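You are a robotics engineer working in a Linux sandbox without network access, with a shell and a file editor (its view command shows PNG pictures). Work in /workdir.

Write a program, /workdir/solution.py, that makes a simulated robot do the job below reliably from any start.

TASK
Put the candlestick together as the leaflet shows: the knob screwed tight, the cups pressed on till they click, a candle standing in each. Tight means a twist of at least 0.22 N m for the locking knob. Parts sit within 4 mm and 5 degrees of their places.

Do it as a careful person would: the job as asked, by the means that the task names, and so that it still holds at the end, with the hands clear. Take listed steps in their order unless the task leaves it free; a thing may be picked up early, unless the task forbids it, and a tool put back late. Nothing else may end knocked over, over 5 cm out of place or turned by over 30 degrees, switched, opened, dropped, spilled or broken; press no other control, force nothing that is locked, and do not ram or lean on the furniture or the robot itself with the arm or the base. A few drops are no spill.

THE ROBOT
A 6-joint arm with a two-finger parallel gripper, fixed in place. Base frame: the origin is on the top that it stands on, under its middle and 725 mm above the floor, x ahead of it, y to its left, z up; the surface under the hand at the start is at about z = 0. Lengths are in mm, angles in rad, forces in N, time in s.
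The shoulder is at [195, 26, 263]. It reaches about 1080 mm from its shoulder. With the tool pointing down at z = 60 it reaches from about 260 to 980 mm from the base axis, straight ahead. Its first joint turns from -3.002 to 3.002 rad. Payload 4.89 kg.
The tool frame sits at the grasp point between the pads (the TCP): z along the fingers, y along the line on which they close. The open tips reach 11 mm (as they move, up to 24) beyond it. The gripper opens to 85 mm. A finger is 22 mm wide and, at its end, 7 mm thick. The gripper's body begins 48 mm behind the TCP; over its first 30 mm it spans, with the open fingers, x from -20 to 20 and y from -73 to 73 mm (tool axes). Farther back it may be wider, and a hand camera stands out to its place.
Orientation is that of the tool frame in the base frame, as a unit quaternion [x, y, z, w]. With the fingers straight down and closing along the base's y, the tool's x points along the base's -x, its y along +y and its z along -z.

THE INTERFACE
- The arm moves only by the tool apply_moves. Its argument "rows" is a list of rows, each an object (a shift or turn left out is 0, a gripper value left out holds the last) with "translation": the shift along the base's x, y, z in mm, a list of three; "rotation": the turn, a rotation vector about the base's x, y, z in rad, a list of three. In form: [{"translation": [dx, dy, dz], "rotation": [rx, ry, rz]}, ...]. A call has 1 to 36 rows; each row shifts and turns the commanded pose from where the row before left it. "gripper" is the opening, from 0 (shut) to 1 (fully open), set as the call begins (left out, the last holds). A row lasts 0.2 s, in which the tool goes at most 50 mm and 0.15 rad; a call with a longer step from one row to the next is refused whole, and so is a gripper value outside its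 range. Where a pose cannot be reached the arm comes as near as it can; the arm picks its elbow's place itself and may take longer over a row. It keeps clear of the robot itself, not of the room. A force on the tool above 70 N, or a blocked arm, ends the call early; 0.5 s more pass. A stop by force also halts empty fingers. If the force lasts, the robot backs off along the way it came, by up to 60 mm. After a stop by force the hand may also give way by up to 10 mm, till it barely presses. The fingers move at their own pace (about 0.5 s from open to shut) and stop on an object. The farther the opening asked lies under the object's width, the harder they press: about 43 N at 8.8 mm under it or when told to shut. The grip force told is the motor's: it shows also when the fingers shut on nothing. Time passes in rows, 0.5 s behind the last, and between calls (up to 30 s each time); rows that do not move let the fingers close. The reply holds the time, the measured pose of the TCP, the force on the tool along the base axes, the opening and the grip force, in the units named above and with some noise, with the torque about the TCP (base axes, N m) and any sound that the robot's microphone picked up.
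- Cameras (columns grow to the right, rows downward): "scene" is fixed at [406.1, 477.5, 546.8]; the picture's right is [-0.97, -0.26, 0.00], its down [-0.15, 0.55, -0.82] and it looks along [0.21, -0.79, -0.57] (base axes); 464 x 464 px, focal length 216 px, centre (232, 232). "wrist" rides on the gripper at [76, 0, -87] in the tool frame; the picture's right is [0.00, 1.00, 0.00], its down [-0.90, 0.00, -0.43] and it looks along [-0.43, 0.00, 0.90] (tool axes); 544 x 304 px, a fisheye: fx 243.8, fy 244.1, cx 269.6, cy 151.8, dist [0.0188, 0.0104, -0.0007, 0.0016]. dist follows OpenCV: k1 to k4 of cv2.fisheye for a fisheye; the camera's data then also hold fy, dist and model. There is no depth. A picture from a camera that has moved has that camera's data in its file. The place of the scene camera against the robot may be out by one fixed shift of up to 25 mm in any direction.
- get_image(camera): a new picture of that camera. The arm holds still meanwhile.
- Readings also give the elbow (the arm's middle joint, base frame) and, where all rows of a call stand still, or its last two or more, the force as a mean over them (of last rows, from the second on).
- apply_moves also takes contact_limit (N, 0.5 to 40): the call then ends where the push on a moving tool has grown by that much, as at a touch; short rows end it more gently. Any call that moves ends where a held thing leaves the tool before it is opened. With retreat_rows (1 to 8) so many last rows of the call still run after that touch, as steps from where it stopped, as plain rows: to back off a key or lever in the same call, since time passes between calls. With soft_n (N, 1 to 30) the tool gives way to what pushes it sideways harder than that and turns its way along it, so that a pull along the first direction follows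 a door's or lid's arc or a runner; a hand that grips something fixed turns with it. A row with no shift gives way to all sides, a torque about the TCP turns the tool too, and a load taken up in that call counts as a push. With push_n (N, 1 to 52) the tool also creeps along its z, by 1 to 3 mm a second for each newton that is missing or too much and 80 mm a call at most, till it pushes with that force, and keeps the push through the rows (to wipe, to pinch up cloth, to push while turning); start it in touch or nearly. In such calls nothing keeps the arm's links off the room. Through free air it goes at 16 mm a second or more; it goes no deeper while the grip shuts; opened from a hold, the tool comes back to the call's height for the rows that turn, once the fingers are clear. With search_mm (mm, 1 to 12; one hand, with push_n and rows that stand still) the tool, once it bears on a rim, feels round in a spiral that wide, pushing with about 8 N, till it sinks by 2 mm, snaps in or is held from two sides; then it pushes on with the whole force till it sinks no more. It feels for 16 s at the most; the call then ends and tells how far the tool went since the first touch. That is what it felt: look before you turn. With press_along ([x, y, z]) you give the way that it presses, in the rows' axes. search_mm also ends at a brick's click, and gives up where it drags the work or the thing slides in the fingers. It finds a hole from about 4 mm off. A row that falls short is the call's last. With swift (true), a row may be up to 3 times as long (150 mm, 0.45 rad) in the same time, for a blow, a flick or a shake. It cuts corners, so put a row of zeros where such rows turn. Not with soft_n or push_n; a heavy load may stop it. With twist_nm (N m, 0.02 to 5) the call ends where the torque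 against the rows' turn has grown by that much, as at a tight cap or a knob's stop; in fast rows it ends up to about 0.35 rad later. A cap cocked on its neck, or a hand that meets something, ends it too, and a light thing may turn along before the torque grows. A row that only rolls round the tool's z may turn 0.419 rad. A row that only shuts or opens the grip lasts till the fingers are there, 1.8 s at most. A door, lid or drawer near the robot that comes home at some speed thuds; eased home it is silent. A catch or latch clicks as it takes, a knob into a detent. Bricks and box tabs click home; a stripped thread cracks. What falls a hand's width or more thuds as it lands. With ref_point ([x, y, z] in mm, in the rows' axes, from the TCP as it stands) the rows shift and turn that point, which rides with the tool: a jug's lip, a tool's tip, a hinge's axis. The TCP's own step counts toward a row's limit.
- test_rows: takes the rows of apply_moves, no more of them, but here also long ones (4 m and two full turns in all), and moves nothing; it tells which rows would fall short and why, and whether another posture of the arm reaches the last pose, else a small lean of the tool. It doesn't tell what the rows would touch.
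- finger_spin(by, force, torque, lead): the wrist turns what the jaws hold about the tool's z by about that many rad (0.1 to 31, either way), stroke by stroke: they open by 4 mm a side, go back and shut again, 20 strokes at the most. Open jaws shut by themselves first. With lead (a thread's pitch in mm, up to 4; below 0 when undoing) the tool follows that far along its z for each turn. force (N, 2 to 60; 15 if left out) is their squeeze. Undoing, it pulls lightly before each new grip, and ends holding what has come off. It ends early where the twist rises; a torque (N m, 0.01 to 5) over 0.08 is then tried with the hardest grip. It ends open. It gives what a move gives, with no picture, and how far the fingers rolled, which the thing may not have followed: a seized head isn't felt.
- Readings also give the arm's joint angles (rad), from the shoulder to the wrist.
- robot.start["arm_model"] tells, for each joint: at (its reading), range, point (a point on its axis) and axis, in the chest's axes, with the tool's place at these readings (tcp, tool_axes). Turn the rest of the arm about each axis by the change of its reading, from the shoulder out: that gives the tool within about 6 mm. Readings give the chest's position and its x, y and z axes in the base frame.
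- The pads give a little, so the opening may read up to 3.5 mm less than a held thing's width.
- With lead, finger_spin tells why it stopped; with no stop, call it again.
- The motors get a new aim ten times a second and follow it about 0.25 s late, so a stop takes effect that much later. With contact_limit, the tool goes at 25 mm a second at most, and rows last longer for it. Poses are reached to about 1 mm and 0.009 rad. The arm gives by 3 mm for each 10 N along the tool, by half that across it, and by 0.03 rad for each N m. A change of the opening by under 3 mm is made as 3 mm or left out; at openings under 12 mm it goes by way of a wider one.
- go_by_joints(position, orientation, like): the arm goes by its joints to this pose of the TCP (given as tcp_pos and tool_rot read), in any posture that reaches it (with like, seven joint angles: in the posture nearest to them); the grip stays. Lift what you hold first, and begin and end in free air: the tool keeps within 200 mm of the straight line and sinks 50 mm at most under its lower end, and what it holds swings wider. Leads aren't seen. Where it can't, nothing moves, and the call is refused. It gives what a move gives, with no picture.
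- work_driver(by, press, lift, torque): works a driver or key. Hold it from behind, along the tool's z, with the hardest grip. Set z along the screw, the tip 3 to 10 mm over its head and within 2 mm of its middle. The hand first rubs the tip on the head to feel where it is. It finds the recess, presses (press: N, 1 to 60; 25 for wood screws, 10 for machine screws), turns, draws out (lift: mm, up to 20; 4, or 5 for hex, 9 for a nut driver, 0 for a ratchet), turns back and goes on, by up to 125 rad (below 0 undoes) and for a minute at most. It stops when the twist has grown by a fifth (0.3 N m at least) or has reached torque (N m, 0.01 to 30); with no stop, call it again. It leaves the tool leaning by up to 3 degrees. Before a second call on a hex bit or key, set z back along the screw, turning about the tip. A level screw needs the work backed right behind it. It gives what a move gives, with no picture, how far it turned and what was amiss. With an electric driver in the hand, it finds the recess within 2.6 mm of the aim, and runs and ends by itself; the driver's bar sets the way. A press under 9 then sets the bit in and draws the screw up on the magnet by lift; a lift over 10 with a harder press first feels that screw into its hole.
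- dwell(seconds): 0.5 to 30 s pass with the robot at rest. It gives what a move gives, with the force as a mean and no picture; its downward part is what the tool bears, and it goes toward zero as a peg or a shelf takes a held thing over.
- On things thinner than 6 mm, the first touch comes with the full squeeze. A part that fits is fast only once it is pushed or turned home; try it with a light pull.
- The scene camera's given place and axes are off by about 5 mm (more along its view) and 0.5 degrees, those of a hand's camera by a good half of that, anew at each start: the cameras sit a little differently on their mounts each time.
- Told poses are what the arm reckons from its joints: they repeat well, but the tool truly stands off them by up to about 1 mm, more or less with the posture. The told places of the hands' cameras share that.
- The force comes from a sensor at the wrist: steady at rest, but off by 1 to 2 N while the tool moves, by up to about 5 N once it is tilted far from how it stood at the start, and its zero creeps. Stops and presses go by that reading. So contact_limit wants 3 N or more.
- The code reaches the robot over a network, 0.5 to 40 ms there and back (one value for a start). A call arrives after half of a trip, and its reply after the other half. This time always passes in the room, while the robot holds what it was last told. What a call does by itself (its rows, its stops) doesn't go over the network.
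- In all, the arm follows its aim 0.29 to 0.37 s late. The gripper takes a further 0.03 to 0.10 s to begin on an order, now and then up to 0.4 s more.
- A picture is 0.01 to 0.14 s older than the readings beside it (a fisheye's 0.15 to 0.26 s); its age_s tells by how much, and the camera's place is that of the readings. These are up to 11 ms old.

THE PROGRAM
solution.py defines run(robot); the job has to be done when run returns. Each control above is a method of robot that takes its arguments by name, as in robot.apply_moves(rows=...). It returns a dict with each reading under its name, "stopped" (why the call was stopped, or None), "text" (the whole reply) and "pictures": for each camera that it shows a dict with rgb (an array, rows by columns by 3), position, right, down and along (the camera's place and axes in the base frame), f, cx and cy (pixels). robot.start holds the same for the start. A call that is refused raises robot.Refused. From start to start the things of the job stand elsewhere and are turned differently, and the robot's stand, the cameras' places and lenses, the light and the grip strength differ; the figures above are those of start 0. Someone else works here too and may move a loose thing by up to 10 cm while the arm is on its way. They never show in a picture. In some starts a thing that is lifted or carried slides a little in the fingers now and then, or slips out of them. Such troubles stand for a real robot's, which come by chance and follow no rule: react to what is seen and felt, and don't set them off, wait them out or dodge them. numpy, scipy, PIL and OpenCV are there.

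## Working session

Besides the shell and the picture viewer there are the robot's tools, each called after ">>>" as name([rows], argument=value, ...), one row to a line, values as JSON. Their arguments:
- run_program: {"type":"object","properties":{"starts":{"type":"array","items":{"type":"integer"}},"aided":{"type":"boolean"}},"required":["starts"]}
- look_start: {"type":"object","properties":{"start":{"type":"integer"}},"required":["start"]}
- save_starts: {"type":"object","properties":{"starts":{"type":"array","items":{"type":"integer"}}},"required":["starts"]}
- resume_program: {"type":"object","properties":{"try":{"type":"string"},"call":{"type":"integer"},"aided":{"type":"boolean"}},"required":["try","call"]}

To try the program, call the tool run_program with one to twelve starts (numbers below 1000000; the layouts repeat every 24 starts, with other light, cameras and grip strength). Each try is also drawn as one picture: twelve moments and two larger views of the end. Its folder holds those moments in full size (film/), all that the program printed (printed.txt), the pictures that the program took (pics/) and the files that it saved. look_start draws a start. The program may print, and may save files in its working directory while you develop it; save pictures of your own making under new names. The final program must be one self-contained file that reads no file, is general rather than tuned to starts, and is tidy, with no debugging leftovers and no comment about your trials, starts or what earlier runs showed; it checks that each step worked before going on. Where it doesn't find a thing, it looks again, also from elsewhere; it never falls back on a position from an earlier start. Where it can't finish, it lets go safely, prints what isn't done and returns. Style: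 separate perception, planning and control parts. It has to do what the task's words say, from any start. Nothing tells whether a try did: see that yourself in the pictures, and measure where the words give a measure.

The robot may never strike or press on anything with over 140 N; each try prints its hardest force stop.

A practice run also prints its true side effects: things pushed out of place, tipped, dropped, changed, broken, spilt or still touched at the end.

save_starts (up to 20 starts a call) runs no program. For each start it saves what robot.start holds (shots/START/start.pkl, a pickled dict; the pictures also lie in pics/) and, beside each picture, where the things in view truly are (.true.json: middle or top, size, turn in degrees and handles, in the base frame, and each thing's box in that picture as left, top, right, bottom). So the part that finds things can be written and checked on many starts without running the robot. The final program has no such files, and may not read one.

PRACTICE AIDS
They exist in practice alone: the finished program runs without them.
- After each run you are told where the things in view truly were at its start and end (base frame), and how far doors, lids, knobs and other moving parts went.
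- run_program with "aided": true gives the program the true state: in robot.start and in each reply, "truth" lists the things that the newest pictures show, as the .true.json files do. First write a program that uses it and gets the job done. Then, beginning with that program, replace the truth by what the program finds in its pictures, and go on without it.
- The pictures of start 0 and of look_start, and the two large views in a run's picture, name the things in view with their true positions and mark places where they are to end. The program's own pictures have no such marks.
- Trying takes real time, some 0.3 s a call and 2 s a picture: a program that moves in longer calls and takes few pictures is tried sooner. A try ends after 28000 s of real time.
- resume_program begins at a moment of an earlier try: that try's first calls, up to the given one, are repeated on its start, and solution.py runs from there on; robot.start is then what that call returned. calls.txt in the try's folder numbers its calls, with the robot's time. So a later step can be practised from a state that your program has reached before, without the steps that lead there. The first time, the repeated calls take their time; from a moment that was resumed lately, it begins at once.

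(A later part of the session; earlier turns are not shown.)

>>> run_program(starts=[1000,1001,1002,1003,1004,1005,1006,1007,1008,1009,1010,1011])

```text
start 1000: the program ran to its end; ended at 608 s after 320 calls; force stops 0; side effects: none; picture: runs/041_start1000/film.png
truly, at the start (base frame, mm): candlestick foot middle [312.0, -255.0, 57.0], turned -90.0 degrees; candlestick arm middle [413.0, 6.0, 40.0], turned 3.0 degrees; taper candle middle [407.0, -472.0, 54.0], turned -106.0 degrees; candlestick arm middle [415.0, -36.0, 40.0], turned 3.0 degrees; taper candle middle [394.0, -520.0, 54.0], turned -106.0 degrees; candlestick arm middle [417.0, -78.0, 40.0], turned 3.0 degrees; taper candle middle [380.0, -568.0, 54.0], turned -106.0 degrees; candlestick arm middle [419.0, -120.0, 40.0], turned 3.0 degrees; taper candle middle [367.0, -616.0, 54.0], turned -106.0 degrees; candle cup middle [226.0, -722.0, 18.0], turned 171.0 degrees; candle cup middle [214.0, -419.0, 18.0], turned -96.0 degrees; candle cup middle [446.0, -400.0, 18.0], turned 3.0 degrees; candle cup middle [149.0, -557.0, 18.0], turned -159.0 degrees; locking knob middle [154.0, -250.0, 20.0], turned -155.0 degrees; leaflet middle [616.0, -288.0, 133.0], turned -93.0 degrees; candle holder middle [387.0, -544.0, 14.0], turned -106.0 degrees
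truly, at the end (base frame, mm): candlestick foot middle [312.0, -255.0, 57.0], turned -90.0 degrees; candlestick arm middle [313.0, -191.0, 86.0], turned 89.0 degrees; taper candle middle [421.0, -256.0, 166.0], turned -91.0 degrees; candlestick arm middle [248.0, -256.0, 86.0], turned -179.0 degrees; taper candle middle [312.0, -365.0, 166.0], turned -106.0 degrees; candlestick arm middle [312.0, -320.0, 86.0], turned -90.0 degrees; taper candle middle [203.0, -256.0, 165.0], turned -121.0 degrees; candlestick arm middle [377.0, -256.0, 86.0], turned 0.0 degrees; taper candle middle [314.0, -147.0, 165.0], turned -166.0 degrees; candle cup middle [314.0, -146.0, 120.0], turned -40.0 degrees; candle cup middle [312.0, -365.0, 120.0], turned -8.0 degrees; candle cup middle [422.0, -256.0, 120.0], turned 78.0 degrees; candle cup middle [203.0, -256.0, 120.0], turned 81.0 degrees; locking knob middle [312.0, -255.0, 122.0], turned -97.0 degrees; leaflet middle [616.0, -288.0, 133.0], turned -93.0 degrees; arm holder middle [416.0, -57.0, 11.0], turned -87.0 degrees
Setback: the grip on the cup is 15 mm wide.
The candlestick is put together.

start 1001: the program ran to its end; ended at 518 s after 288 calls; force stops 0; side effects: none; picture: runs/041_start1001/film.png
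truly, at the start (base frame, mm): candlestick foot middle [220.0, -399.0, 57.0], turned -87.0 degrees; candlestick arm middle [337.0, -131.0, 40.0], turned -35.0 degrees; taper candle middle [328.0, -611.0, 54.0], turned -100.0 degrees; candlestick arm middle [313.0, -165.0, 40.0], turned -35.0 degrees; taper candle middle [319.0, -660.0, 54.0], turned -100.0 degrees; candlestick arm middle [289.0, -200.0, 40.0], turned -35.0 degrees; taper candle middle [310.0, -709.0, 54.0], turned -100.0 degrees; candlestick arm middle [265.0, -234.0, 40.0], turned -35.0 degrees; taper candle middle [301.0, -758.0, 54.0], turned -100.0 degrees; candle cup middle [416.0, -588.0, 18.0], turned 109.0 degrees; candle cup middle [242.0, -517.0, 18.0], turned 28.0 degrees; candle cup middle [76.0, -531.0, 18.0], turned -32.0 degrees; candle cup middle [112.0, -741.0, 18.0], turned -21.0 degrees; locking knob middle [40.0, -459.0, 20.0], turned -91.0 degrees; cup holder middle [215.0, -660.0, 12.0], turned -90.0 degrees; candle holder middle [314.0, -685.0, 14.0], turned -100.0 degrees
truly, at the end (base frame, mm): candlestick foot middle [220.0, -399.0, 57.0], turned -87.0 degrees; candlestick arm middle [217.0, -335.0, 85.0], turned 94.0 degrees; taper candle middle [329.0, -394.0, 166.0], turned -97.0 degrees; candlestick arm middle [156.0, -403.0, 85.0], turned -176.0 degrees; taper candle middle [227.0, -509.0, 166.0], turned -112.0 degrees; candlestick arm middle [224.0, -464.0, 86.0], turned -87.0 degrees; taper candle middle [111.0, -406.0, 165.0], turned -126.0 degrees; candlestick arm middle [285.0, -396.0, 86.0], turned 3.0 degrees; taper candle middle [213.0, -290.0, 165.0], turned -97.0 degrees; candle cup middle [111.0, -406.0, 120.0], turned 53.0 degrees; candle cup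 middle [227.0, -508.0, 120.0], turned 16.0 degrees; candle cup middle [329.0, -394.0, 120.0], turned -44.0 degrees; candle cup middle [214.0, -290.0, 120.0], turned -123.0 degrees; locking knob middle [220.0, -399.0, 122.0], turned -92.0 degrees; cup holder middle [215.0, -660.0, 12.0], turned -90.0 degrees; arm holder middle [300.0, -183.0, 11.0], turned -125.0 degrees
The candlestick is put together.

start 1002: the program ran to its end; ended at 573 s after 303 calls; force stops 0; side effects: none; picture: runs/041_start1002/film.png
truly, at the start (base frame, mm): candlestick foot middle [521.0, -259.0, 57.0], turned 75.0 degrees; candlestick arm middle [807.0, -386.0, 40.0], turned -70.0 degrees; taper candle middle [315.0, -395.0, 54.0], turned 180.0 degrees; candlestick arm middle [768.0, -401.0, 40.0], turned -70.0 degrees; taper candle middle [265.0, -395.0, 54.0], turned 180.0 degrees; candlestick arm middle [728.0, -416.0, 40.0], turned -70.0 degrees; taper candle middle [215.0, -395.0, 54.0], turned 180.0 degrees; candlestick arm middle [689.0, -430.0, 40.0], turned -70.0 degrees; taper candle middle [165.0, -395.0, 54.0], turned 180.0 degrees; candle cup middle [244.0, -473.0, 18.0], turned -86.0 degrees; candle cup middle [255.0, -323.0, 18.0], turned -32.0 degrees; candle cup middle [384.0, -225.0, 18.0], turned -151.0 degrees; candle cup middle [380.0, -454.0, 18.0], turned 177.0 degrees; locking knob middle [519.0, -402.0, 20.0], turned 80.0 degrees; cup holder middle [240.0, -265.0, 12.0], turned 180.0 degrees; candle holder middle [240.0, -395.0, 14.0], turned 180.0 degrees
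truly, at the end (base frame, mm): candlestick foot middle [521.0, -259.0, 57.0], turned 74.0 degrees; candlestick arm middle [539.0, -197.0, 86.0], turned 74.0 degrees; candlestick arm middle [459.0, -242.0, 86.0], turned 165.0 degrees; taper candle middle [416.0, -231.0, 165.0], turned -151.0 degrees; candlestick arm middle [583.0, -277.0, 86.0], turned -16.0 degrees; taper candle middle [626.0, -290.0, 165.0], turned -136.0 degrees; candlestick arm middle [504.0, -321.0, 85.0], turned -105.0 degrees; taper candle middle [493.0, -365.0, 165.0], turned -136.0 degrees; candle cup middle [416.0, -231.0, 120.0], turned 4.0 degrees; candle cup middle [493.0, -365.0, 120.0], turned -1.0 degrees; candle cup middle [626.0, -290.0, 120.0], turned -136.0 degrees; candle cup middle [551.0, -154.0, 120.0], turned 161.0 degrees; locking knob middle [521.0, -259.0, 122.0], turned 70.0 degrees; leaflet middle [566.0, -610.0, 133.0], turned 179.0 degrees; cup holder middle [240.0, -265.0, 12.0], turned 180.0 degrees; candle holder middle [240.0, -395.0, 14.0], turned -180.0 degrees
The candlestick is put together.

start 1003: the program ran to its end; ended at 568 s after 298 calls; force stops 0; side effects: none; picture: runs/041_start1003/film.png
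truly, at the start (base frame, mm): candlestick foot middle [532.0, -257.0, 57.0], turned 82.0 degrees; candlestick arm middle [863.0, -141.0, 40.0], turned -52.0 degrees; taper candle middle [353.0, -345.0, 54.0], turned -161.0 degrees; candlestick arm middle [830.0, -167.0, 40.0], turned -52.0 degrees; taper candle middle [306.0, -361.0, 54.0], turned -161.0 degrees; candlestick arm middle [797.0, -193.0, 40.0], turned -52.0 degrees; taper candle middle [258.0, -377.0, 54.0], turned -161.0 degrees; candlestick arm middle [764.0, -219.0, 40.0], turned -52.0 degrees; taper candle middle [211.0, -394.0, 54.0], turned -161.0 degrees; candle cup middle [512.0, -136.0, 18.0], turned -74.0 degrees; candle cup middle [176.0, -206.0, 18.0], turned -11.0 degrees; candle cup middle [112.0, -281.0, 18.0], turned 82.0 degrees; candle cup middle [457.0, -397.0, 18.0], turned -103.0 degrees; locking knob middle [504.0, -68.0, 20.0], turned -166.0 degrees; cup holder middle [300.0, -228.0, 12.0], turned -168.0 degrees
truly, at the end (base frame, mm): candlestick foot middle [532.0, -257.0, 57.0], turned 82.0 degrees; candlestick arm middle [540.0, -193.0, 85.0], turned 83.0 degrees; taper candle middle [546.0, -149.0, 165.0], turned -123.0 degrees; candlestick arm middle [467.0, -249.0, 86.0], turned 173.0 degrees; taper candle middle [516.0, -366.0, 166.0], turned -139.0 degrees; candlestick arm middle [596.0, -267.0, 85.0], turned -9.0 degrees; taper candle middle [423.0, -243.0, 166.0], turned -138.0 degrees; candlestick arm middle [522.0, -321.0, 86.0], turned -98.0 degrees; taper candle middle [640.0, -274.0, 165.0], turned -110.0 degrees; candle cup middle [546.0, -149.0, 120.0], turned -68.0 degrees; candle cup middle [517.0, -365.0, 120.0], turned -19.0 degrees; candle cup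 middle [423.0, -243.0, 120.0], turned 0.0 degrees; candle cup middle [640.0, -274.0, 120.0], turned -51.0 degrees; locking knob middle [532.0, -257.0, 122.0], turned 155.0 degrees; leaflet middle [537.0, -561.0, 133.0], turned 180.0 degrees; cup holder middle [300.0, -228.0, 12.0], turned -168.0 degrees
The candlestick is put together.

start 1004: the program ran to its end; ended at 533 s after 281 calls; force stops 0; side effects: none; picture: runs/041_start1004/film.png
truly, at the start (base frame, mm): candlestick foot middle [605.0, -97.0, 57.0], turned 108.0 degrees; candlestick arm middle [873.0, -203.0, 40.0], turned -102.0 degrees; taper candle middle [386.0, -375.0, 54.0], turned 163.0 degrees; candlestick arm middle [832.0, -195.0, 40.0], turned -102.0 degrees; taper candle middle [338.0, -361.0, 54.0], turned 163.0 degrees; candlestick arm middle [791.0, -186.0, 40.0], turned -102.0 degrees; taper candle middle [290.0, -346.0, 54.0], turned 163.0 degrees; candlestick arm middle [750.0, -178.0, 40.0], turned -102.0 degrees; taper candle middle [243.0, -332.0, 54.0], turned 163.0 degrees; candle cup middle [146.0, -361.0, 18.0], turned -136.0 degrees; candle cup middle [525.0, -303.0, 18.0], turned -78.0 degrees; candle cup middle [145.0, -277.0, 18.0], turned 70.0 degrees; candle cup middle [462.0, -297.0, 18.0], turned -120.0 degrees; locking knob middle [539.0, -233.0, 20.0], turned -105.0 degrees; cup holder middle [290.0, -215.0, 12.0], turned 180.0 degrees; candle holder middle [314.0, -353.0, 14.0], turned 163.0 degrees
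truly, at the end (base frame, mm): candlestick foot middle [605.0, -96.0, 57.0], turned 108.0 degrees; candlestick arm middle [587.0, -35.0, 85.0], turned 107.0 degrees; taper candle middle [641.0, -200.0, 165.0], turned -164.0 degrees; candlestick arm middle [667.0, -77.0, 86.0], turned 18.0 degrees; taper candle middle [503.0, -133.0, 165.0], turned -164.0 degrees; candlestick arm middle [544.0, -117.0, 86.0], turned -160.0 degrees; taper candle middle [574.0, 9.0, 165.0], turned -134.0 degrees; candlestick arm middle [626.0, -158.0, 85.0], turned -71.0 degrees; taper candle middle [710.0, -63.0, 166.0], turned -134.0 degrees; candle cup middle [502.0, -132.0, 120.0], turned -163.0 degrees; candle cup middle [709.0, -63.0, 120.0], turned -75.0 degrees; candle cup middle [640.0, -200.0, 120.0], turned 178.0 degrees; candle cup middle [574.0, 8.0, 120.0], turned -118.0 degrees; locking knob middle [605.0, -96.0, 122.0], turned -114.0 degrees; arm holder middle [812.0, -190.0, 11.0], turned 168.0 degrees; cup holder middle [290.0, -215.0, 12.0], turned 180.0 degrees
The candlestick is put together.

start 1005: the program ran to its end; ended at 660 s after 355 calls; force stops 0; side effects: none; picture: runs/041_start1005/film.png
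truly, at the start (base frame, mm): candlestick foot middle [347.0, -345.0, 57.0], turned -176.0 degrees; candlestick arm middle [341.0, -12.0, 40.0], turned 17.0 degrees; taper candle middle [342.0, -548.0, 54.0], turned -82.0 degrees; candlestick arm middle [353.0, -52.0, 40.0], turned 17.0 degrees; taper candle middle [350.0, -597.0, 54.0], turned -82.0 degrees; candlestick arm middle [365.0, -92.0, 40.0], turned 17.0 degrees; taper candle middle [357.0, -647.0, 54.0], turned -82.0 degrees; candlestick arm middle [377.0, -133.0, 40.0], turned 17.0 degrees; taper candle middle [364.0, -696.0, 54.0], turned -82.0 degrees; candle cup middle [461.0, -740.0, 18.0], turned 85.0 degrees; candle cup middle [125.0, -299.0, 18.0], turned 176.0 degrees; candle cup middle [491.0, -656.0, 18.0], turned 138.0 degrees; candle cup middle [177.0, -480.0, 32.0], turned -73.0 degrees; locking knob middle [207.0, -196.0, 20.0], turned 111.0 degrees; leaflet middle [578.0, -394.0, 133.0], turned -94.0 degrees; arm holder middle [359.0, -73.0, 11.0], turned -73.0 degrees
truly, at the end (base frame, mm): candlestick foot middle [347.0, -345.0, 57.0], turned -176.0 degrees; candlestick arm middle [342.0, -281.0, 86.0], turned 95.0 degrees; taper candle middle [352.0, -454.0, 165.0], turned -78.0 degrees; candlestick arm middle [283.0, -350.0, 85.0], turned -175.0 degrees; taper candle middle [238.0, -354.0, 165.0], turned -78.0 degrees; candlestick arm middle [350.0, -410.0, 85.0], turned -87.0 degrees; taper candle middle [455.0, -338.0, 166.0], turned -47.0 degrees; candlestick arm middle [412.0, -341.0, 86.0], turned 4.0 degrees; taper candle middle [338.0, -237.0, 166.0], turned -62.0 degrees; candle cup middle [338.0, -236.0, 120.0], turned 29.0 degrees; candle cup middle [238.0, -353.0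, 120.0], turned 126.0 degrees; candle cup middle [352.0, -454.0, 120.0], turned 82.0 degrees; candle cup middle [456.0, -338.0, 120.0], turned -53.0 degrees; locking knob middle [347.0, -345.0, 122.0], turned 110.0 degrees; leaflet middle [578.0, -394.0, 133.0], turned -94.0 degrees; cup holder middle [174.0, -589.0, 12.0], turned -97.0 degrees
Setback: the cup slipped out of the fingers.
The candlestick is put together.

start 1006: the program ran to its end; ended at 568 s after 302 calls; force stops 0; side effects: none; picture: runs/041_start1006/film.png
truly, at the start (base frame, mm): candlestick foot middle [617.0, -121.0, 57.0], turned -19.0 degrees; candlestick arm middle [873.0, -371.0, 40.0], turned -93.0 degrees; taper candle middle [358.0, -404.0, 54.0], turned 164.0 degrees; candlestick arm middle [831.0, -368.0, 40.0], turned -93.0 degrees; taper candle middle [310.0, -391.0, 54.0], turned 164.0 degrees; candlestick arm middle [789.0, -366.0, 40.0], turned -93.0 degrees; taper candle middle [262.0, -377.0, 54.0], turned 164.0 degrees; candlestick arm middle [747.0, -364.0, 40.0], turned -93.0 degrees; taper candle middle [214.0, -364.0, 54.0], turned 164.0 degrees; candle cup middle [439.0, -357.0, 18.0], turned -141.0 degrees; candle cup middle [119.0, -261.0, 18.0], turned 88.0 degrees; candle cup middle [299.0, -119.0, 18.0], turned 155.0 degrees; candle cup middle [372.0, -157.0, 18.0], turned 15.0 degrees; locking knob middle [577.0, -363.0, 20.0], turned -3.0 degrees
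truly, at the end (base frame, mm): candlestick foot middle [617.0, -120.0, 57.0], turned -19.0 degrees; candlestick arm middle [555.0, -99.0, 86.0], turned 161.0 degrees; taper candle middle [514.0, -85.0, 166.0], turned -154.0 degrees; candlestick arm middle [639.0, -60.0, 85.0], turned 70.0 degrees; taper candle middle [582.0, -224.0, 166.0], turned -155.0 degrees; candlestick arm middle [678.0, -142.0, 85.0], turned -19.0 degrees; taper candle middle [720.0, -157.0, 165.0], turned -140.0 degrees; candlestick arm middle [596.0, -182.0, 86.0], turned -109.0 degrees; taper candle middle [654.0, -18.0, 165.0], turned -125.0 degrees; candle cup middle [513.0, -85.0, 120.0], turned -131.0 degrees; candle cup middle [582.0, -224.0, 120.0], turned 157.0 degrees; candle cup middle [720.0, -157.0, 120.0], turned 166.0 degrees; candle cup middle [654.0, -18.0, 120.0], turned 56.0 degrees; locking knob middle [617.0, -120.0, 122.0], turned 35.0 degrees; arm holder middle [810.0, -367.0, 11.0], turned 177.0 degrees
The candlestick is put together.

start 1007: the program ran to its end; ended at 513 s after 280 calls; force stops 0; side effects: none; picture: runs/041_start1007/film.png
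truly, at the start (base frame, mm): candlestick foot middle [265.0, -399.0, 57.0], turned 178.0 degrees; candlestick arm middle [432.0, -125.0, 40.0], turned -29.0 degrees; taper candle middle [391.0, -607.0, 54.0], turned -92.0 degrees; candlestick arm middle [411.0, -161.0, 40.0], turned -29.0 degrees; taper candle middle [389.0, -657.0, 54.0], turned -92.0 degrees; candlestick arm middle [390.0, -198.0, 40.0], turned -29.0 degrees; taper candle middle [387.0, -707.0, 54.0], turned -92.0 degrees; candlestick arm middle [370.0, -235.0, 40.0], turned -29.0 degrees; taper candle middle [386.0, -757.0, 54.0], turned -92.0 degrees; candle cup middle [197.0, -558.0, 18.0], turned 85.0 degrees; candle cup middle [198.0, -636.0, 18.0], turned 106.0 degrees; candle cup middle [177.0, -728.0, 18.0], turned -32.0 degrees; candle cup middle [435.0, -852.0, 18.0], turned -76.0 degrees; locking knob middle [299.0, -521.0, 20.0], turned -14.0 degrees; arm holder middle [400.0, -179.0, 11.0], turned -119.0 degrees; leaflet middle [569.0, -518.0, 133.0], turned -83.0 degrees
truly, at the end (base frame, mm): candlestick foot middle [265.0, -399.0, 57.0], turned 178.0 degrees; candlestick arm middle [267.0, -334.0, 86.0], turned 88.0 degrees; taper candle middle [156.0, -396.0, 166.0], turned -109.0 degrees; candlestick arm middle [200.0, -397.0, 86.0], turned 179.0 degrees; taper candle middle [375.0, -402.0, 165.0], turned -79.0 degrees; candlestick arm middle [330.0, -401.0, 85.0], turned -2.0 degrees; taper candle middle [262.0, -509.0, 165.0], turned -94.0 degrees; candlestick arm middle [263.0, -464.0, 85.0], turned -91.0 degrees; taper candle middle [269.0, -290.0, 166.0], turned -93.0 degrees; candle cup middle [374.0, -403.0, 120.0], turned 98.0 degrees; candle cup middle [269.0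, -290.0, 120.0], turned 104.0 degrees; candle cup middle [262.0, -508.0, 120.0], turned -78.0 degrees; candle cup middle [156.0, -396.0, 120.0], turned -168.0 degrees; locking knob middle [265.0, -399.0, 122.0], turned -36.0 degrees
The candlestick is put together.

start 1008: the program ran to its end; ended at 671 s after 339 calls; force stops 0; side effects: none; picture: runs/041_start1008/film.png
truly, at the start (base frame, mm): candlestick foot middle [384.0, -146.0, 57.0], turned 83.0 degrees; candlestick arm middle [282.0, 136.0, 40.0], turned 55.0 degrees; taper candle middle [624.0, -106.0, 54.0], turned -22.0 degrees; candlestick arm middle [317.0, 112.0, 40.0], turned 55.0 degrees; taper candle middle [670.0, -124.0, 54.0], turned -22.0 degrees; candlestick arm middle [351.0, 87.0, 40.0], turned 55.0 degrees; taper candle middle [717.0, -143.0, 54.0], turned -22.0 degrees; candlestick arm middle [385.0, 63.0, 40.0], turned 55.0 degrees; taper candle middle [763.0, -162.0, 54.0], turned -22.0 degrees; candle cup middle [618.0, -3.0, 18.0], turned 160.0 degrees; candle cup middle [562.0, -308.0, 18.0], turned -136.0 degrees; candle cup middle [786.0, -327.0, 18.0], turned -59.0 degrees; candle cup middle [614.0, -366.0, 18.0], turned 137.0 degrees; locking knob middle [473.0, -274.0, 20.0], turned 138.0 degrees
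truly, at the end (base frame, mm): candlestick foot middle [383.0, -146.0, 57.0], turned 82.0 degrees; candlestick arm middle [319.0, -136.0, 86.0], turned 172.0 degrees; taper candle middle [368.0, -253.0, 166.0], turned -59.0 degrees; candlestick arm middle [374.0, -210.0, 86.0], turned -98.0 degrees; taper candle middle [491.0, -161.0, 165.0], turned -30.0 degrees; candlestick arm middle [393.0, -82.0, 86.0], turned 82.0 degrees; taper candle middle [399.0, -37.0, 165.0], turned -39.0 degrees; candlestick arm middle [447.0, -155.0, 85.0], turned -8.0 degrees; taper candle middle [275.0, -130.0, 166.0], turned -57.0 degrees; candle cup middle [368.0, -254.0, 120.0], turned 94.0 degrees; candle cup middle [491.0, -161.0, 120.0], turned -174.0 degrees; candle cup middle [275.0, -130.0, 120.0], turned 95.0 degrees; candle cup middle [399.0, -38.0, 120.0], turned 115.0 degrees; locking knob middle [383.0, -146.0, 122.0], turned -74.0 degrees; arm holder middle [333.0, 99.0, 11.0], turned -35.0 degrees
The candlestick is put together.

start 1009: the program ran to its end; ended at 631 s after 336 calls; force stops 0; side effects: none; picture: runs/041_start1009/film.png
truly, at the start (base frame, mm): candlestick foot middle [267.0, -587.0, 57.0], turned -55.0 degrees; candlestick arm middle [240.0, -853.0, 40.0], turned 176.0 degrees; taper candle middle [176.0, -379.0, 54.0], turned 116.0 degrees; candlestick arm middle [243.0, -811.0, 40.0], turned 176.0 degrees; taper candle middle [153.0, -334.0, 54.0], turned 116.0 degrees; candlestick arm middle [246.0, -769.0, 40.0], turned 176.0 degrees; taper candle middle [131.0, -290.0, 54.0], turned 116.0 degrees; candlestick arm middle [249.0, -727.0, 40.0], turned 176.0 degrees; taper candle middle [109.0, -245.0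, 54.0], turned 116.0 degrees; candle cup middle [321.0, -244.0, 18.0], turned -94.0 degrees; candle cup middle [167.0, -142.0, 18.0], turned -66.0 degrees; candle cup middle [378.0, -231.0, 18.0], turned 168.0 degrees; candle cup middle [390.0, -301.0, 18.0], turned -81.0 degrees; locking knob middle [108.0, -953.0, 20.0], turned 153.0 degrees; cup holder middle [274.0, -332.0, 12.0], turned 99.0 degrees
truly, at the end (base frame, mm): candlestick foot middle [267.0, -587.0, 57.0], turned -55.0 degrees; candlestick arm middle [320.0, -549.0, 86.0], turned 36.0 degrees; taper candle middle [204.0, -497.0, 165.0], turned 121.0 degrees; candlestick arm middle [305.0, -639.0, 86.0], turned -54.0 degrees; taper candle middle [178.0, -649.0, 165.0], turned 122.0 degrees; candlestick arm middle [230.0, -534.0, 86.0], turned 125.0 degrees; taper candle middle [331.0, -675.0, 165.0], turned 137.0 degrees; candlestick arm middle [215.0, -624.0, 86.0], turned -145.0 degrees; taper candle middle [356.0, -523.0, 166.0], turned 153.0 degrees; candle cup middle [178.0, -649.0, 120.0], turned 17.0 degrees; candle cup middle [205.0, -497.0, 120.0], turned 148.0 degrees; candle cup middle [356.0, -523.0, 120.0], turned -171.0 degrees; candle cup middle [332.0, -675.0, 120.0], turned -136.0 degrees; locking knob middle [267.0, -587.0, 122.0], turned 145.0 degrees; arm holder middle [245.0, -788.0, 11.0], turned 86.0 degrees; cup holder middle [274.0, -332.0, 12.0], turned 99.0 degrees
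The candlestick is put together.

start 1010: the program ran to its end; ended at 515 s after 286 calls; force stops 0; side effects: none; picture: runs/041_start1010/film.png
truly, at the start (base frame, mm): candlestick foot middle [530.0, -298.0, 57.0], turned 106.0 degrees; candlestick arm middle [841.0, -224.0, 40.0], turned -120.0 degrees; taper candle middle [385.0, -338.0, 54.0], turned 171.0 degrees; candlestick arm middle [804.0, -204.0, 40.0], turned -120.0 degrees; taper candle middle [336.0, -330.0, 54.0], turned 171.0 degrees; candlestick arm middle [768.0, -183.0, 40.0], turned -120.0 degrees; taper candle middle [287.0, -322.0, 54.0], turned 171.0 degrees; candlestick arm middle [731.0, -162.0, 40.0], turned -120.0 degrees; taper candle middle [237.0, -314.0, 54.0], turned 171.0 degrees; candle cup middle [168.0, -428.0, 18.0], turned 85.0 degrees; candle cup middle [578.0, -131.0, 18.0], turned 145.0 degrees; candle cup middle [453.0, -160.0, 18.0], turned 139.0 degrees; candle cup middle [298.0, -422.0, 18.0], turned 23.0 degrees; locking knob middle [695.0, -428.0, 20.0], turned 2.0 degrees; arm holder middle [786.0, -193.0, 11.0], turned 150.0 degrees
truly, at the end (base frame, mm): candlestick foot middle [530.0, -298.0, 57.0], turned 106.0 degrees; candlestick arm middle [512.0, -236.0, 86.0], turned 106.0 degrees; taper candle middle [560.0, -403.0, 165.0], turned -173.0 degrees; candlestick arm middle [592.0, -281.0, 85.0], turned 16.0 degrees; taper candle middle [635.0, -268.0, 165.0], turned -158.0 degrees; candlestick arm middle [548.0, -361.0, 85.0], turned -74.0 degrees; taper candle middle [425.0, -329.0, 166.0], turned -173.0 degrees; candlestick arm middle [468.0, -317.0, 86.0], turned -163.0 degrees; taper candle middle [499.0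, -194.0, 166.0], turned -146.0 degrees; candle cup middle [426.0, -330.0, 120.0], turned 41.0 degrees; candle cup middle [500.0, -194.0, 120.0], turned 101.0 degrees; candle cup middle [635.0, -268.0, 120.0], turned 111.0 degrees; candle cup middle [560.0, -403.0, 120.0], turned -5.0 degrees; locking knob middle [530.0, -298.0, 122.0], turned -30.0 degrees; leaflet middle [565.0, -575.0, 133.0], turned -180.0 degrees; candle holder middle [311.0, -326.0, 14.0], turned 171.0 degrees
The candlestick is put together.

start 1011: the program ran to its end; ended at 546 s after 285 calls; force stops 0; side effects: none; picture: runs/041_start1011/film.png
truly, at the start (base frame, mm): candlestick foot middle [361.0, -387.0, 57.0], turned 145.0 degrees; candlestick arm middle [343.0, -82.0, 40.0], turned 2.0 degrees; taper candle middle [349.0, -573.0, 54.0], turned -71.0 degrees; candlestick arm middle [344.0, -124.0, 40.0], turned 2.0 degrees; taper candle middle [365.0, -620.0, 54.0], turned -71.0 degrees; candlestick arm middle [345.0, -166.0, 40.0], turned 2.0 degrees; taper candle middle [381.0, -667.0, 54.0], turned -71.0 degrees; candlestick arm middle [346.0, -208.0, 40.0], turned 2.0 degrees; taper candle middle [397.0, -714.0, 54.0], turned -71.0 degrees; candle cup middle [171.0, -676.0, 18.0], turned -10.0 degrees; candle cup middle [241.0, -690.0, 32.0], turned 129.0 degrees; candle cup middle [181.0, -519.0, 18.0], turned 54.0 degrees; candle cup middle [180.0, -772.0, 18.0], turned -136.0 degrees; locking knob middle [202.0, -351.0, 20.0], turned 40.0 degrees; candle holder middle [373.0, -643.0, 14.0], turned -71.0 degrees; cup holder middle [262.0, -656.0, 12.0], turned -93.0 degrees
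truly, at the end (base frame, mm): candlestick foot middle [361.0, -387.0, 57.0], turned 145.0 degrees; candlestick arm middle [308.0, -351.0, 85.0], turned 146.0 degrees; taper candle middle [296.0, -477.0, 165.0], turned -76.0 degrees; candlestick arm middle [323.0, -440.0, 85.0], turned -125.0 degrees; taper candle middle [450.0, -450.0, 166.0], turned -61.0 degrees; candlestick arm middle [398.0, -335.0, 86.0], turned 55.0 degrees; taper candle middle [271.0, -326.0, 165.0], turned -76.0 degrees; candlestick arm middle [414.0, -424.0, 86.0], turned -35.0 degrees; taper candle middle [424.0, -298.0, 166.0], turned -46.0 degrees; candle cup middle [297.0, -476.0, 120.0], turned -30.0 degrees; candle cup middle [270.0, -326.0, 120.0], turned 140.0 degrees; candle cup middle [450.0, -450.0, 120.0], turned 48.0 degrees; candle cup middle [424.0, -298.0, 120.0], turned 53.0 degrees; locking knob middle [361.0, -387.0, 122.0], turned -163.0 degrees; leaflet middle [600.0, -496.0, 133.0], turned -88.0 degrees; arm holder middle [344.0, -145.0, 11.0], turned -88.0 degrees
The candlestick is put together.
```

View /workdir/runs/041_start1002/film.png

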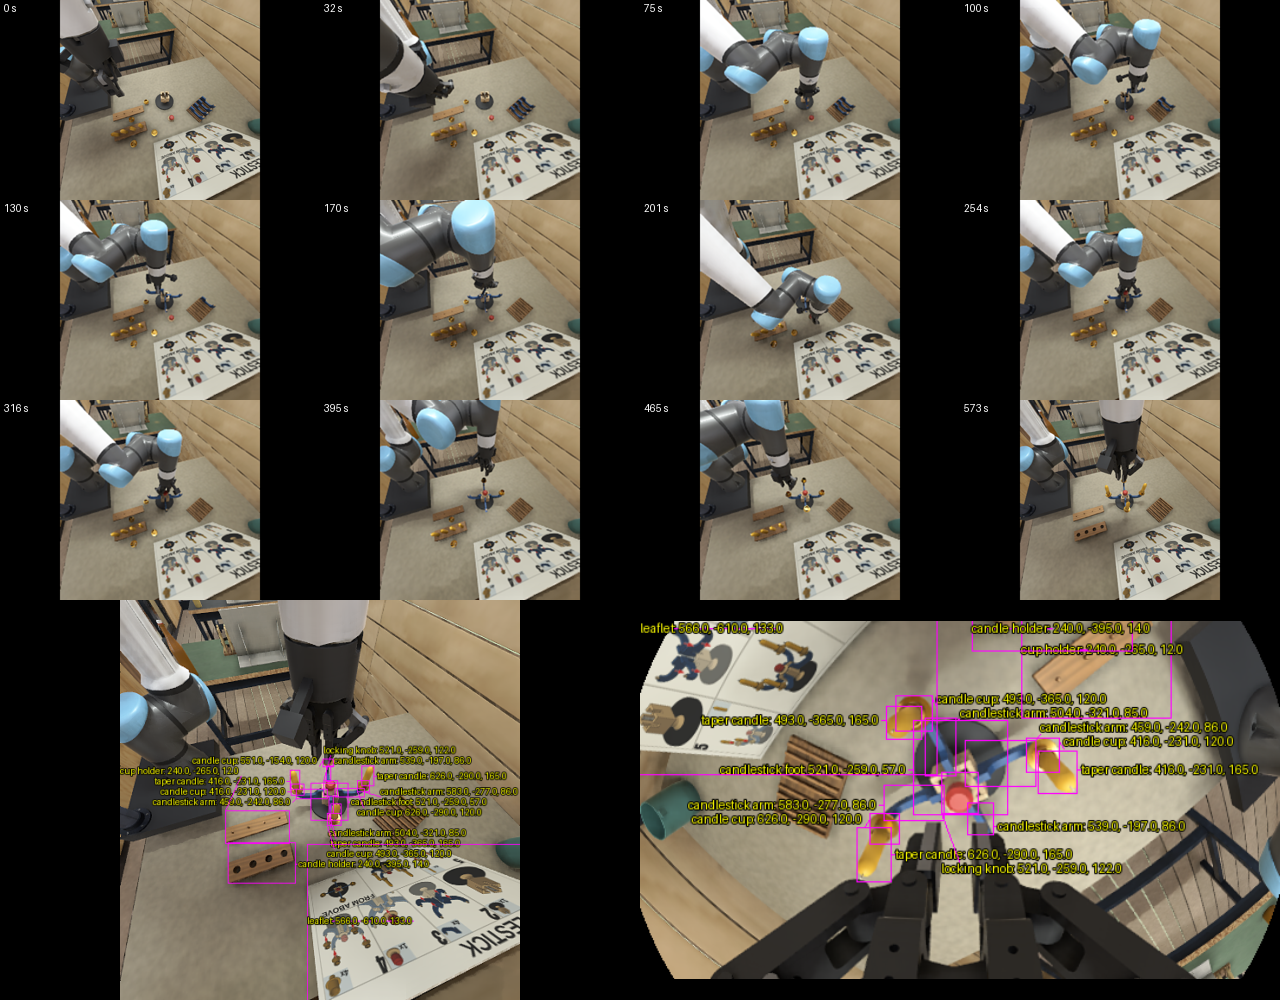

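```bash
cd /workdir; cp solution.py bak/solution_041.py; ls runs/041_start1002; ls runs/041_start1002/pics | tail -8; ls runs/041_start1002/film; cat dev/mont.py; cat dev/chk.py
```

```text
calls.txt
film
film.png
pics
printed.txt
solution.py
332_wrist.json
332_wrist.png
335_wrist.json
335_wrist.png
338_wrist.json
338_wrist.png
341_wrist.json
341_wrist.png
00_0s.png
01_32s.png
02_75s.png
03_100s.png
04_130s.png
05_170s.png
06_201s.png
07_254s.png
08_316s.png
09_395s.png
10_465s.png
11_573s.png
import cv2, numpy as np, sys
def mont(files, cols, out, scale=1, labels=None):
    ims=[cv2.imread(f) if isinstance(f,str) else f for f in files]
    ims=[cv2.resize(i,None,fx=scale,fy=scale,interpolation=cv2.INTER_CUBIC) for i in ims]
    h=max(i.shape[0] for i in ims); w=max(i.shape[1] for i in ims)
    rows=(len(ims)+cols-1)//cols
    M=np.zeros((rows*h,cols*w,3),np.uint8)
    for k,i in enumerate(ims):
        r,c=divmod(k,cols); M[r*h:r*h+i.shape[0],c*w:c*w+i.shape[1]]=i
        if labels: cv2.putText(M,str(labels[k]),(c*w+4,r*h+16),0,0.55,(0,255,255),2)
    cv2.imwrite(out,M)
if __name__=='__main__':
    mont(sys.argv[4:],int(sys.argv[1]),sys.argv[3],float(sys.argv[2]),[f.split('/')[-1][:3] for f in sys.argv[4:]])
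import sys,re,glob
for D in sorted(glob.glob(f'/workdir/runs/{sys.argv[1]}*')):
    L=open(D+'/log.txt').read().split('\n')
    heard=[re.search(r'heard:[^|]*',l).group(0) for l in L if 'heard:' in l]
    snaps=sum('snap' in h or 'click' in h for h in heard); other=[h for h in heard if not('snap' in h or 'click' in h)]
    spin=[re.search(r'stopped=(.*?)(\||$)',l).group(1)[:110] for l in L if 'finger_spin' in l]
    N=[l[5:] for l in L if l.startswith('   # ')]
    q=lambda key,i:[float(n.split()[i]) for n in N if n.startswith(key)]
    ins=sum(n.startswith('insert') for n in N)
    F=max(max(abs(float(x)) for x in re.search(r'F=\[(.*?)\]',l).group(1).split(',')) for l in L if ' F=[' in l)
    print(D.split('/')[-1],'snaps',snaps,'other',other,'inserts',ins,'exam',sum(n.startswith('examined') for n in N),'down',sum(n.startswith('put down') for n in N),'foot',len(q('foot',4)),'minq held %.2f carrier %.2f confirm %.2f'%(min(q('held',2),default=0),min(q('carrier',2),default=0),min(q('confirm',3),default=0)),'Fmax',F,'knob',q('knob',1),[n[8:] for n in N if n.startswith('SETBACK')])
    if '-v' in sys.argv: print('    ',spin)
```

```bash
cd /workdir; python3 dev/mont.py 2 1.2 view/a.png $(ls runs/041_start1002/pics/*wrist.png | tail -4)
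```

```text
(no output)
```

View /workdir/view/a.png

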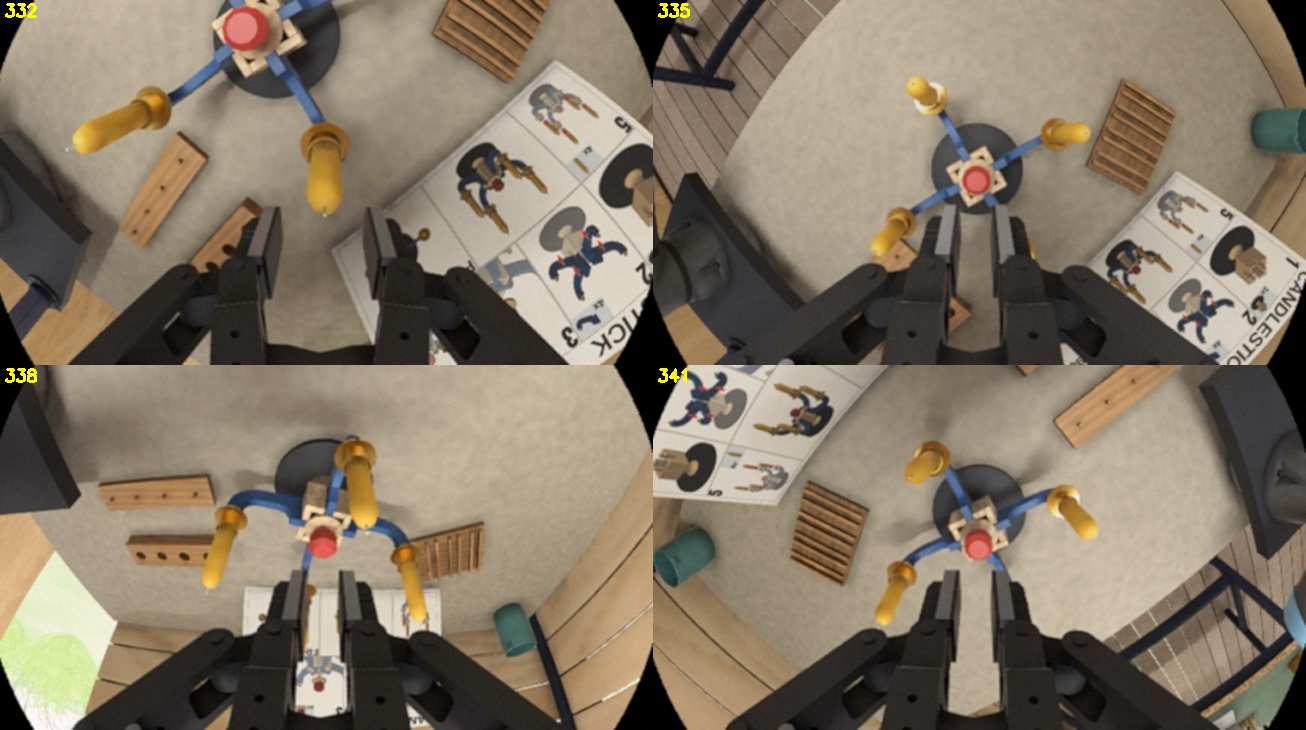

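```bash
cd /workdir/dev; cat lay.py; echo ------; cat t32.py; echo ------; cat t53.py
```

```text
import json,pickle,numpy as np
def layout(s):
    T={}
    for c in ('scene','wrist'):
        for t in json.load(open(f'/workdir/shots/{s}/pics/000_{c}.true.json'))['things']:
            T[(t['name'],tuple(t['centre']))]=t
    return list(T.values())
if __name__=='__main__':
  for s in range(24):
    T=layout(s); st=pickle.load(open(f'shots/{s}/start.pkl','rb'))
    g=lambda n:[t for t in T if n in t['name']]
    f=lambda L:' '.join(f"({t['centre'][0]:.0f},{t['centre'][1]:.0f})"+(f"T{t['tilt']}" if t['tilt']>3 else '') for t in L)
    m=lambda L:(f"{len(L)}@({np.mean([t['centre'][0] for t in L]):.0f},{np.mean([t['centre'][1] for t in L]):.0f})y{L[0]['yaw']:.0f}" if L else '-')
    print(s,'tcp',[round(x) for x in st['tcp_pos']],'F',f(g('foot')),'A',m(g(' arm')),'C',m(g('taper')),'K',f(g('knob')),'cups',f(g('cup')),'cam',np.round(st['pictures']['scene']['position']).astype(int).tolist(), {t['name'] for t in T}-{'candlestick foot','candlestick arm','taper candle','candle cup','locking knob'} or '')
------
from lib import *
import collections
KN={'candlestick arm':ARMS,'taper candle':CANDLES,'locking knob':KNOBS,'candle cup':CUPS}
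class FakeChart:
    X,Y=Chart.X,Chart.Y
    def layer(s,*a): return np.ones(s.X.shape,np.float32)
def truth_of(l):
    T=[]
    for d in glob.glob('/workdir/shots/*'):
        s=int(os.path.basename(d))
        if s%24==l:
            for t in layout(s):
                if not any(u['name']==t['name'] and norm(np.array(u['centre'])-t['centre'])<15 for u in T): T.append(t)
    return T
O={**pickle.load(open('/tmp/taba.pkl','rb')),**pickle.load(open('/tmp/tabb.pkl','rb'))}
def world_of(l):
    T=truth_of(l); w=World(); w.chart=FakeChart()
    for t in T:
        n=t['name']; c=t['centre']; y=deg(t['yaw'])
        if n in KN:
            k=KN[n]
            if t['tilt']<3: w.loose.append(Part(k,resting(k.shape,c,y*bool(k.shape.period),0,t['foot_top_z'][0])))
        elif 'foot' in n: w.foot=upright(*c[:2],0,y)
        elif n=='leaflet': L=upright(*c[:2],0,y+np.pi/2); w.fixtures.update({LEAFLET:L,WALL:L})
        elif n=='arm holder': w.holders[ARM_RACK]=upright(*c[:2],0,y+np.pi/2)
        elif n=='cup holder': w.holders[CUP_RACK]=upright(*c[:2],0,y)
        elif n=='candle holder': w.holders[CANDLE_RACK]=upright(*c[:2],0,y)
    d=[d for r,d in O.items() if int(r.split('start')[1])%24==l][-1]; w.widen_table(d['b0']); w.widen_table(d['b1']); w.fixtures.update({LEAFLET:d['L'],WALL:d['L']})
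    return w
def room(a,r): 
    return w.beyond.distance(Posture(np.array(line(a,*r))).elbow).min()
if __name__=='__main__':
  for s in map(int,sys.argv[1:]):
    w=world_of(s); here=frame(pointing_down(0),(450,-200,300)); out=[]; RR=[]; t0=time.time()
    if w.foot is None: print(s,'no foot'); continue
    for k in KINDS:
        out.append(k.name+':')
        for p in sorted([p for p in w.loose if p.kind is k],key=lambda p:norm(p.middle-w.foot[:3,3])):
            P=plan_picks(w,p,here)
            if not P: out.append(f'NONE{p.middle.round()}T{np.degrees(tilt_of(p.pose)):.0f}'); continue
            n=next((n for n,b in enumerate(P[:40]) if (r:=plan_route(w,here,backed(b.tool,STANDOFF),hand_balls(round(b.grip.width+SPARE))))),-1)
            b=P[n]; w.loose.remove(p); M=plan_mounts(w,k,inverse(b.grip.pose),b.grip.width,b.tool)
            if r: RR.append(room(here,r))
            o=f'{b.cost:.0f}'+(f'{b.grip.family[1:3]}' if b.grip.family[2] else '')+('R' if b.grip.family[3]==180 else '')+(f'#{n}' if n else '')
            if not M:
                M=plan_put_downs(w,k,inverse(b.grip.pose),b.grip.width,b.tool,free_places(w),tilt_of(p.pose)); o+=f'->down{np.degrees(tilt_of(M[0].tool@inverse(b.grip.pose))):.0f}'
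            balls=np.vstack([hand_balls(round(b.grip.width)),part_balls(k.shape,inverse(b.grip.pose))])
            n=next((n for n,m in enumerate(M[:40]) if (r:=plan_route(w,backed(b.tool,40,b.lift),backed(m.tool,0,k.hover),balls))),-1)
            if r: RR.append(room(backed(b.tool,40,b.lift),r))
            o+=f'@{n}' if n else ''; M=M[n:]
            out.append(o); here=backed(M[0].tool,STANDOFF)
            i=M[0].index if M[0].index is not None else w.free_seats(k)[0]
            w.mounted[k,i]=inverse(w.foot)@w.seat(k,i)
        for i in w.free_seats(k): w.mounted[k,i]=inverse(w.foot)@w.seat(k,i)
    print(s,' '.join(out),f'{time.time()-t0:.0f}s room',np.sort(RR)[:3].round(),flush=True)
------
# moved parts: can they still be fetched?
from t32 import *
def cases(l,n=14):
    w=world_of(l); rng=np.random.default_rng(l); out=[]
    if w.foot is None: return out
    for i,p in enumerate(w.loose):
        if p.kind in (KNOBS,CUPS):
            for _ in range(n):
                q=upright(*(p.middle+rng.uniform(45,100)*level(rng.uniform(0,7)))[:2])
                pts=carry(q,p.kind.shape.filling(4))
                if min(s.distance(carry(inverse(P),pts)).min() for s,P in w.solids(p))>6: out.append((l,i,q[:2,3]))
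    return out
WS={}
def setup(c):
    l,i,xy=c
    if l not in WS: WS[l]=world_of(l)
    import copy
    w=copy.copy(WS[l]); w.mounted={}; k=w.loose[i].kind; p=Part(k,upright(*xy))
    w.loose=[p if j==i else q for j,q in enumerate(w.loose) if j==i or not(q.kind is ARMS or (q.kind is KNOBS and k is CUPS))]
    for kk in (ARMS,KNOBS)[:1+(k is CUPS)]:
        for j in w.free_seats(kk): w.mounted[kk,j]=inverse(w.foot)@w.seat(kk,j)
    return w,p
HERE=frame(pointing_down(0),(450,-200,300))
def job(c):
    w,p=setup(c); t=time.time()
    P=plan_picks(w,p,HERE)
    n=next((n for n,b in enumerate(P[:40]) if plan_route(w,HERE,backed(b.tool,STANDOFF),hand_balls(round(b.grip.width+SPARE)))),-1)
    if n>=0: return c,p.kind.name,'pick',P[n].cost,time.time()-t
    if P: return c,p.kind.name,'noroute',0,time.time()-t
    near=w.neighbours(p,150)
    if near and plan_picks(w,p,HERE,near): return c,p.kind.name,'neigh',0,time.time()-t
    S=plan_shoves(w,p,HERE)
    n=next((n for n,b in enumerate(S[:40]) if plan_route(w,HERE,b[0],hand_balls(0))),-1)
    return c,p.kind.name,'shove' if n>=0 else 'NONE',0,time.time()-t
if __name__=='__main__':
    from multiprocessing import Pool
    C=[c for l in range(24) for c in cases(l)]; print(len(C),flush=True)
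    with Pool(2) as p: O=p.map(job,C,10)
    pickle.dump(O,open('/tmp/moved.pkl','wb'))
    print(collections.Counter((o[1],o[2]) for o in O))
    for o in O:
        if o[2]!='pick': print(o[0][0],o[0][2].round(),o[1],o[2],round(o[4],1))
```

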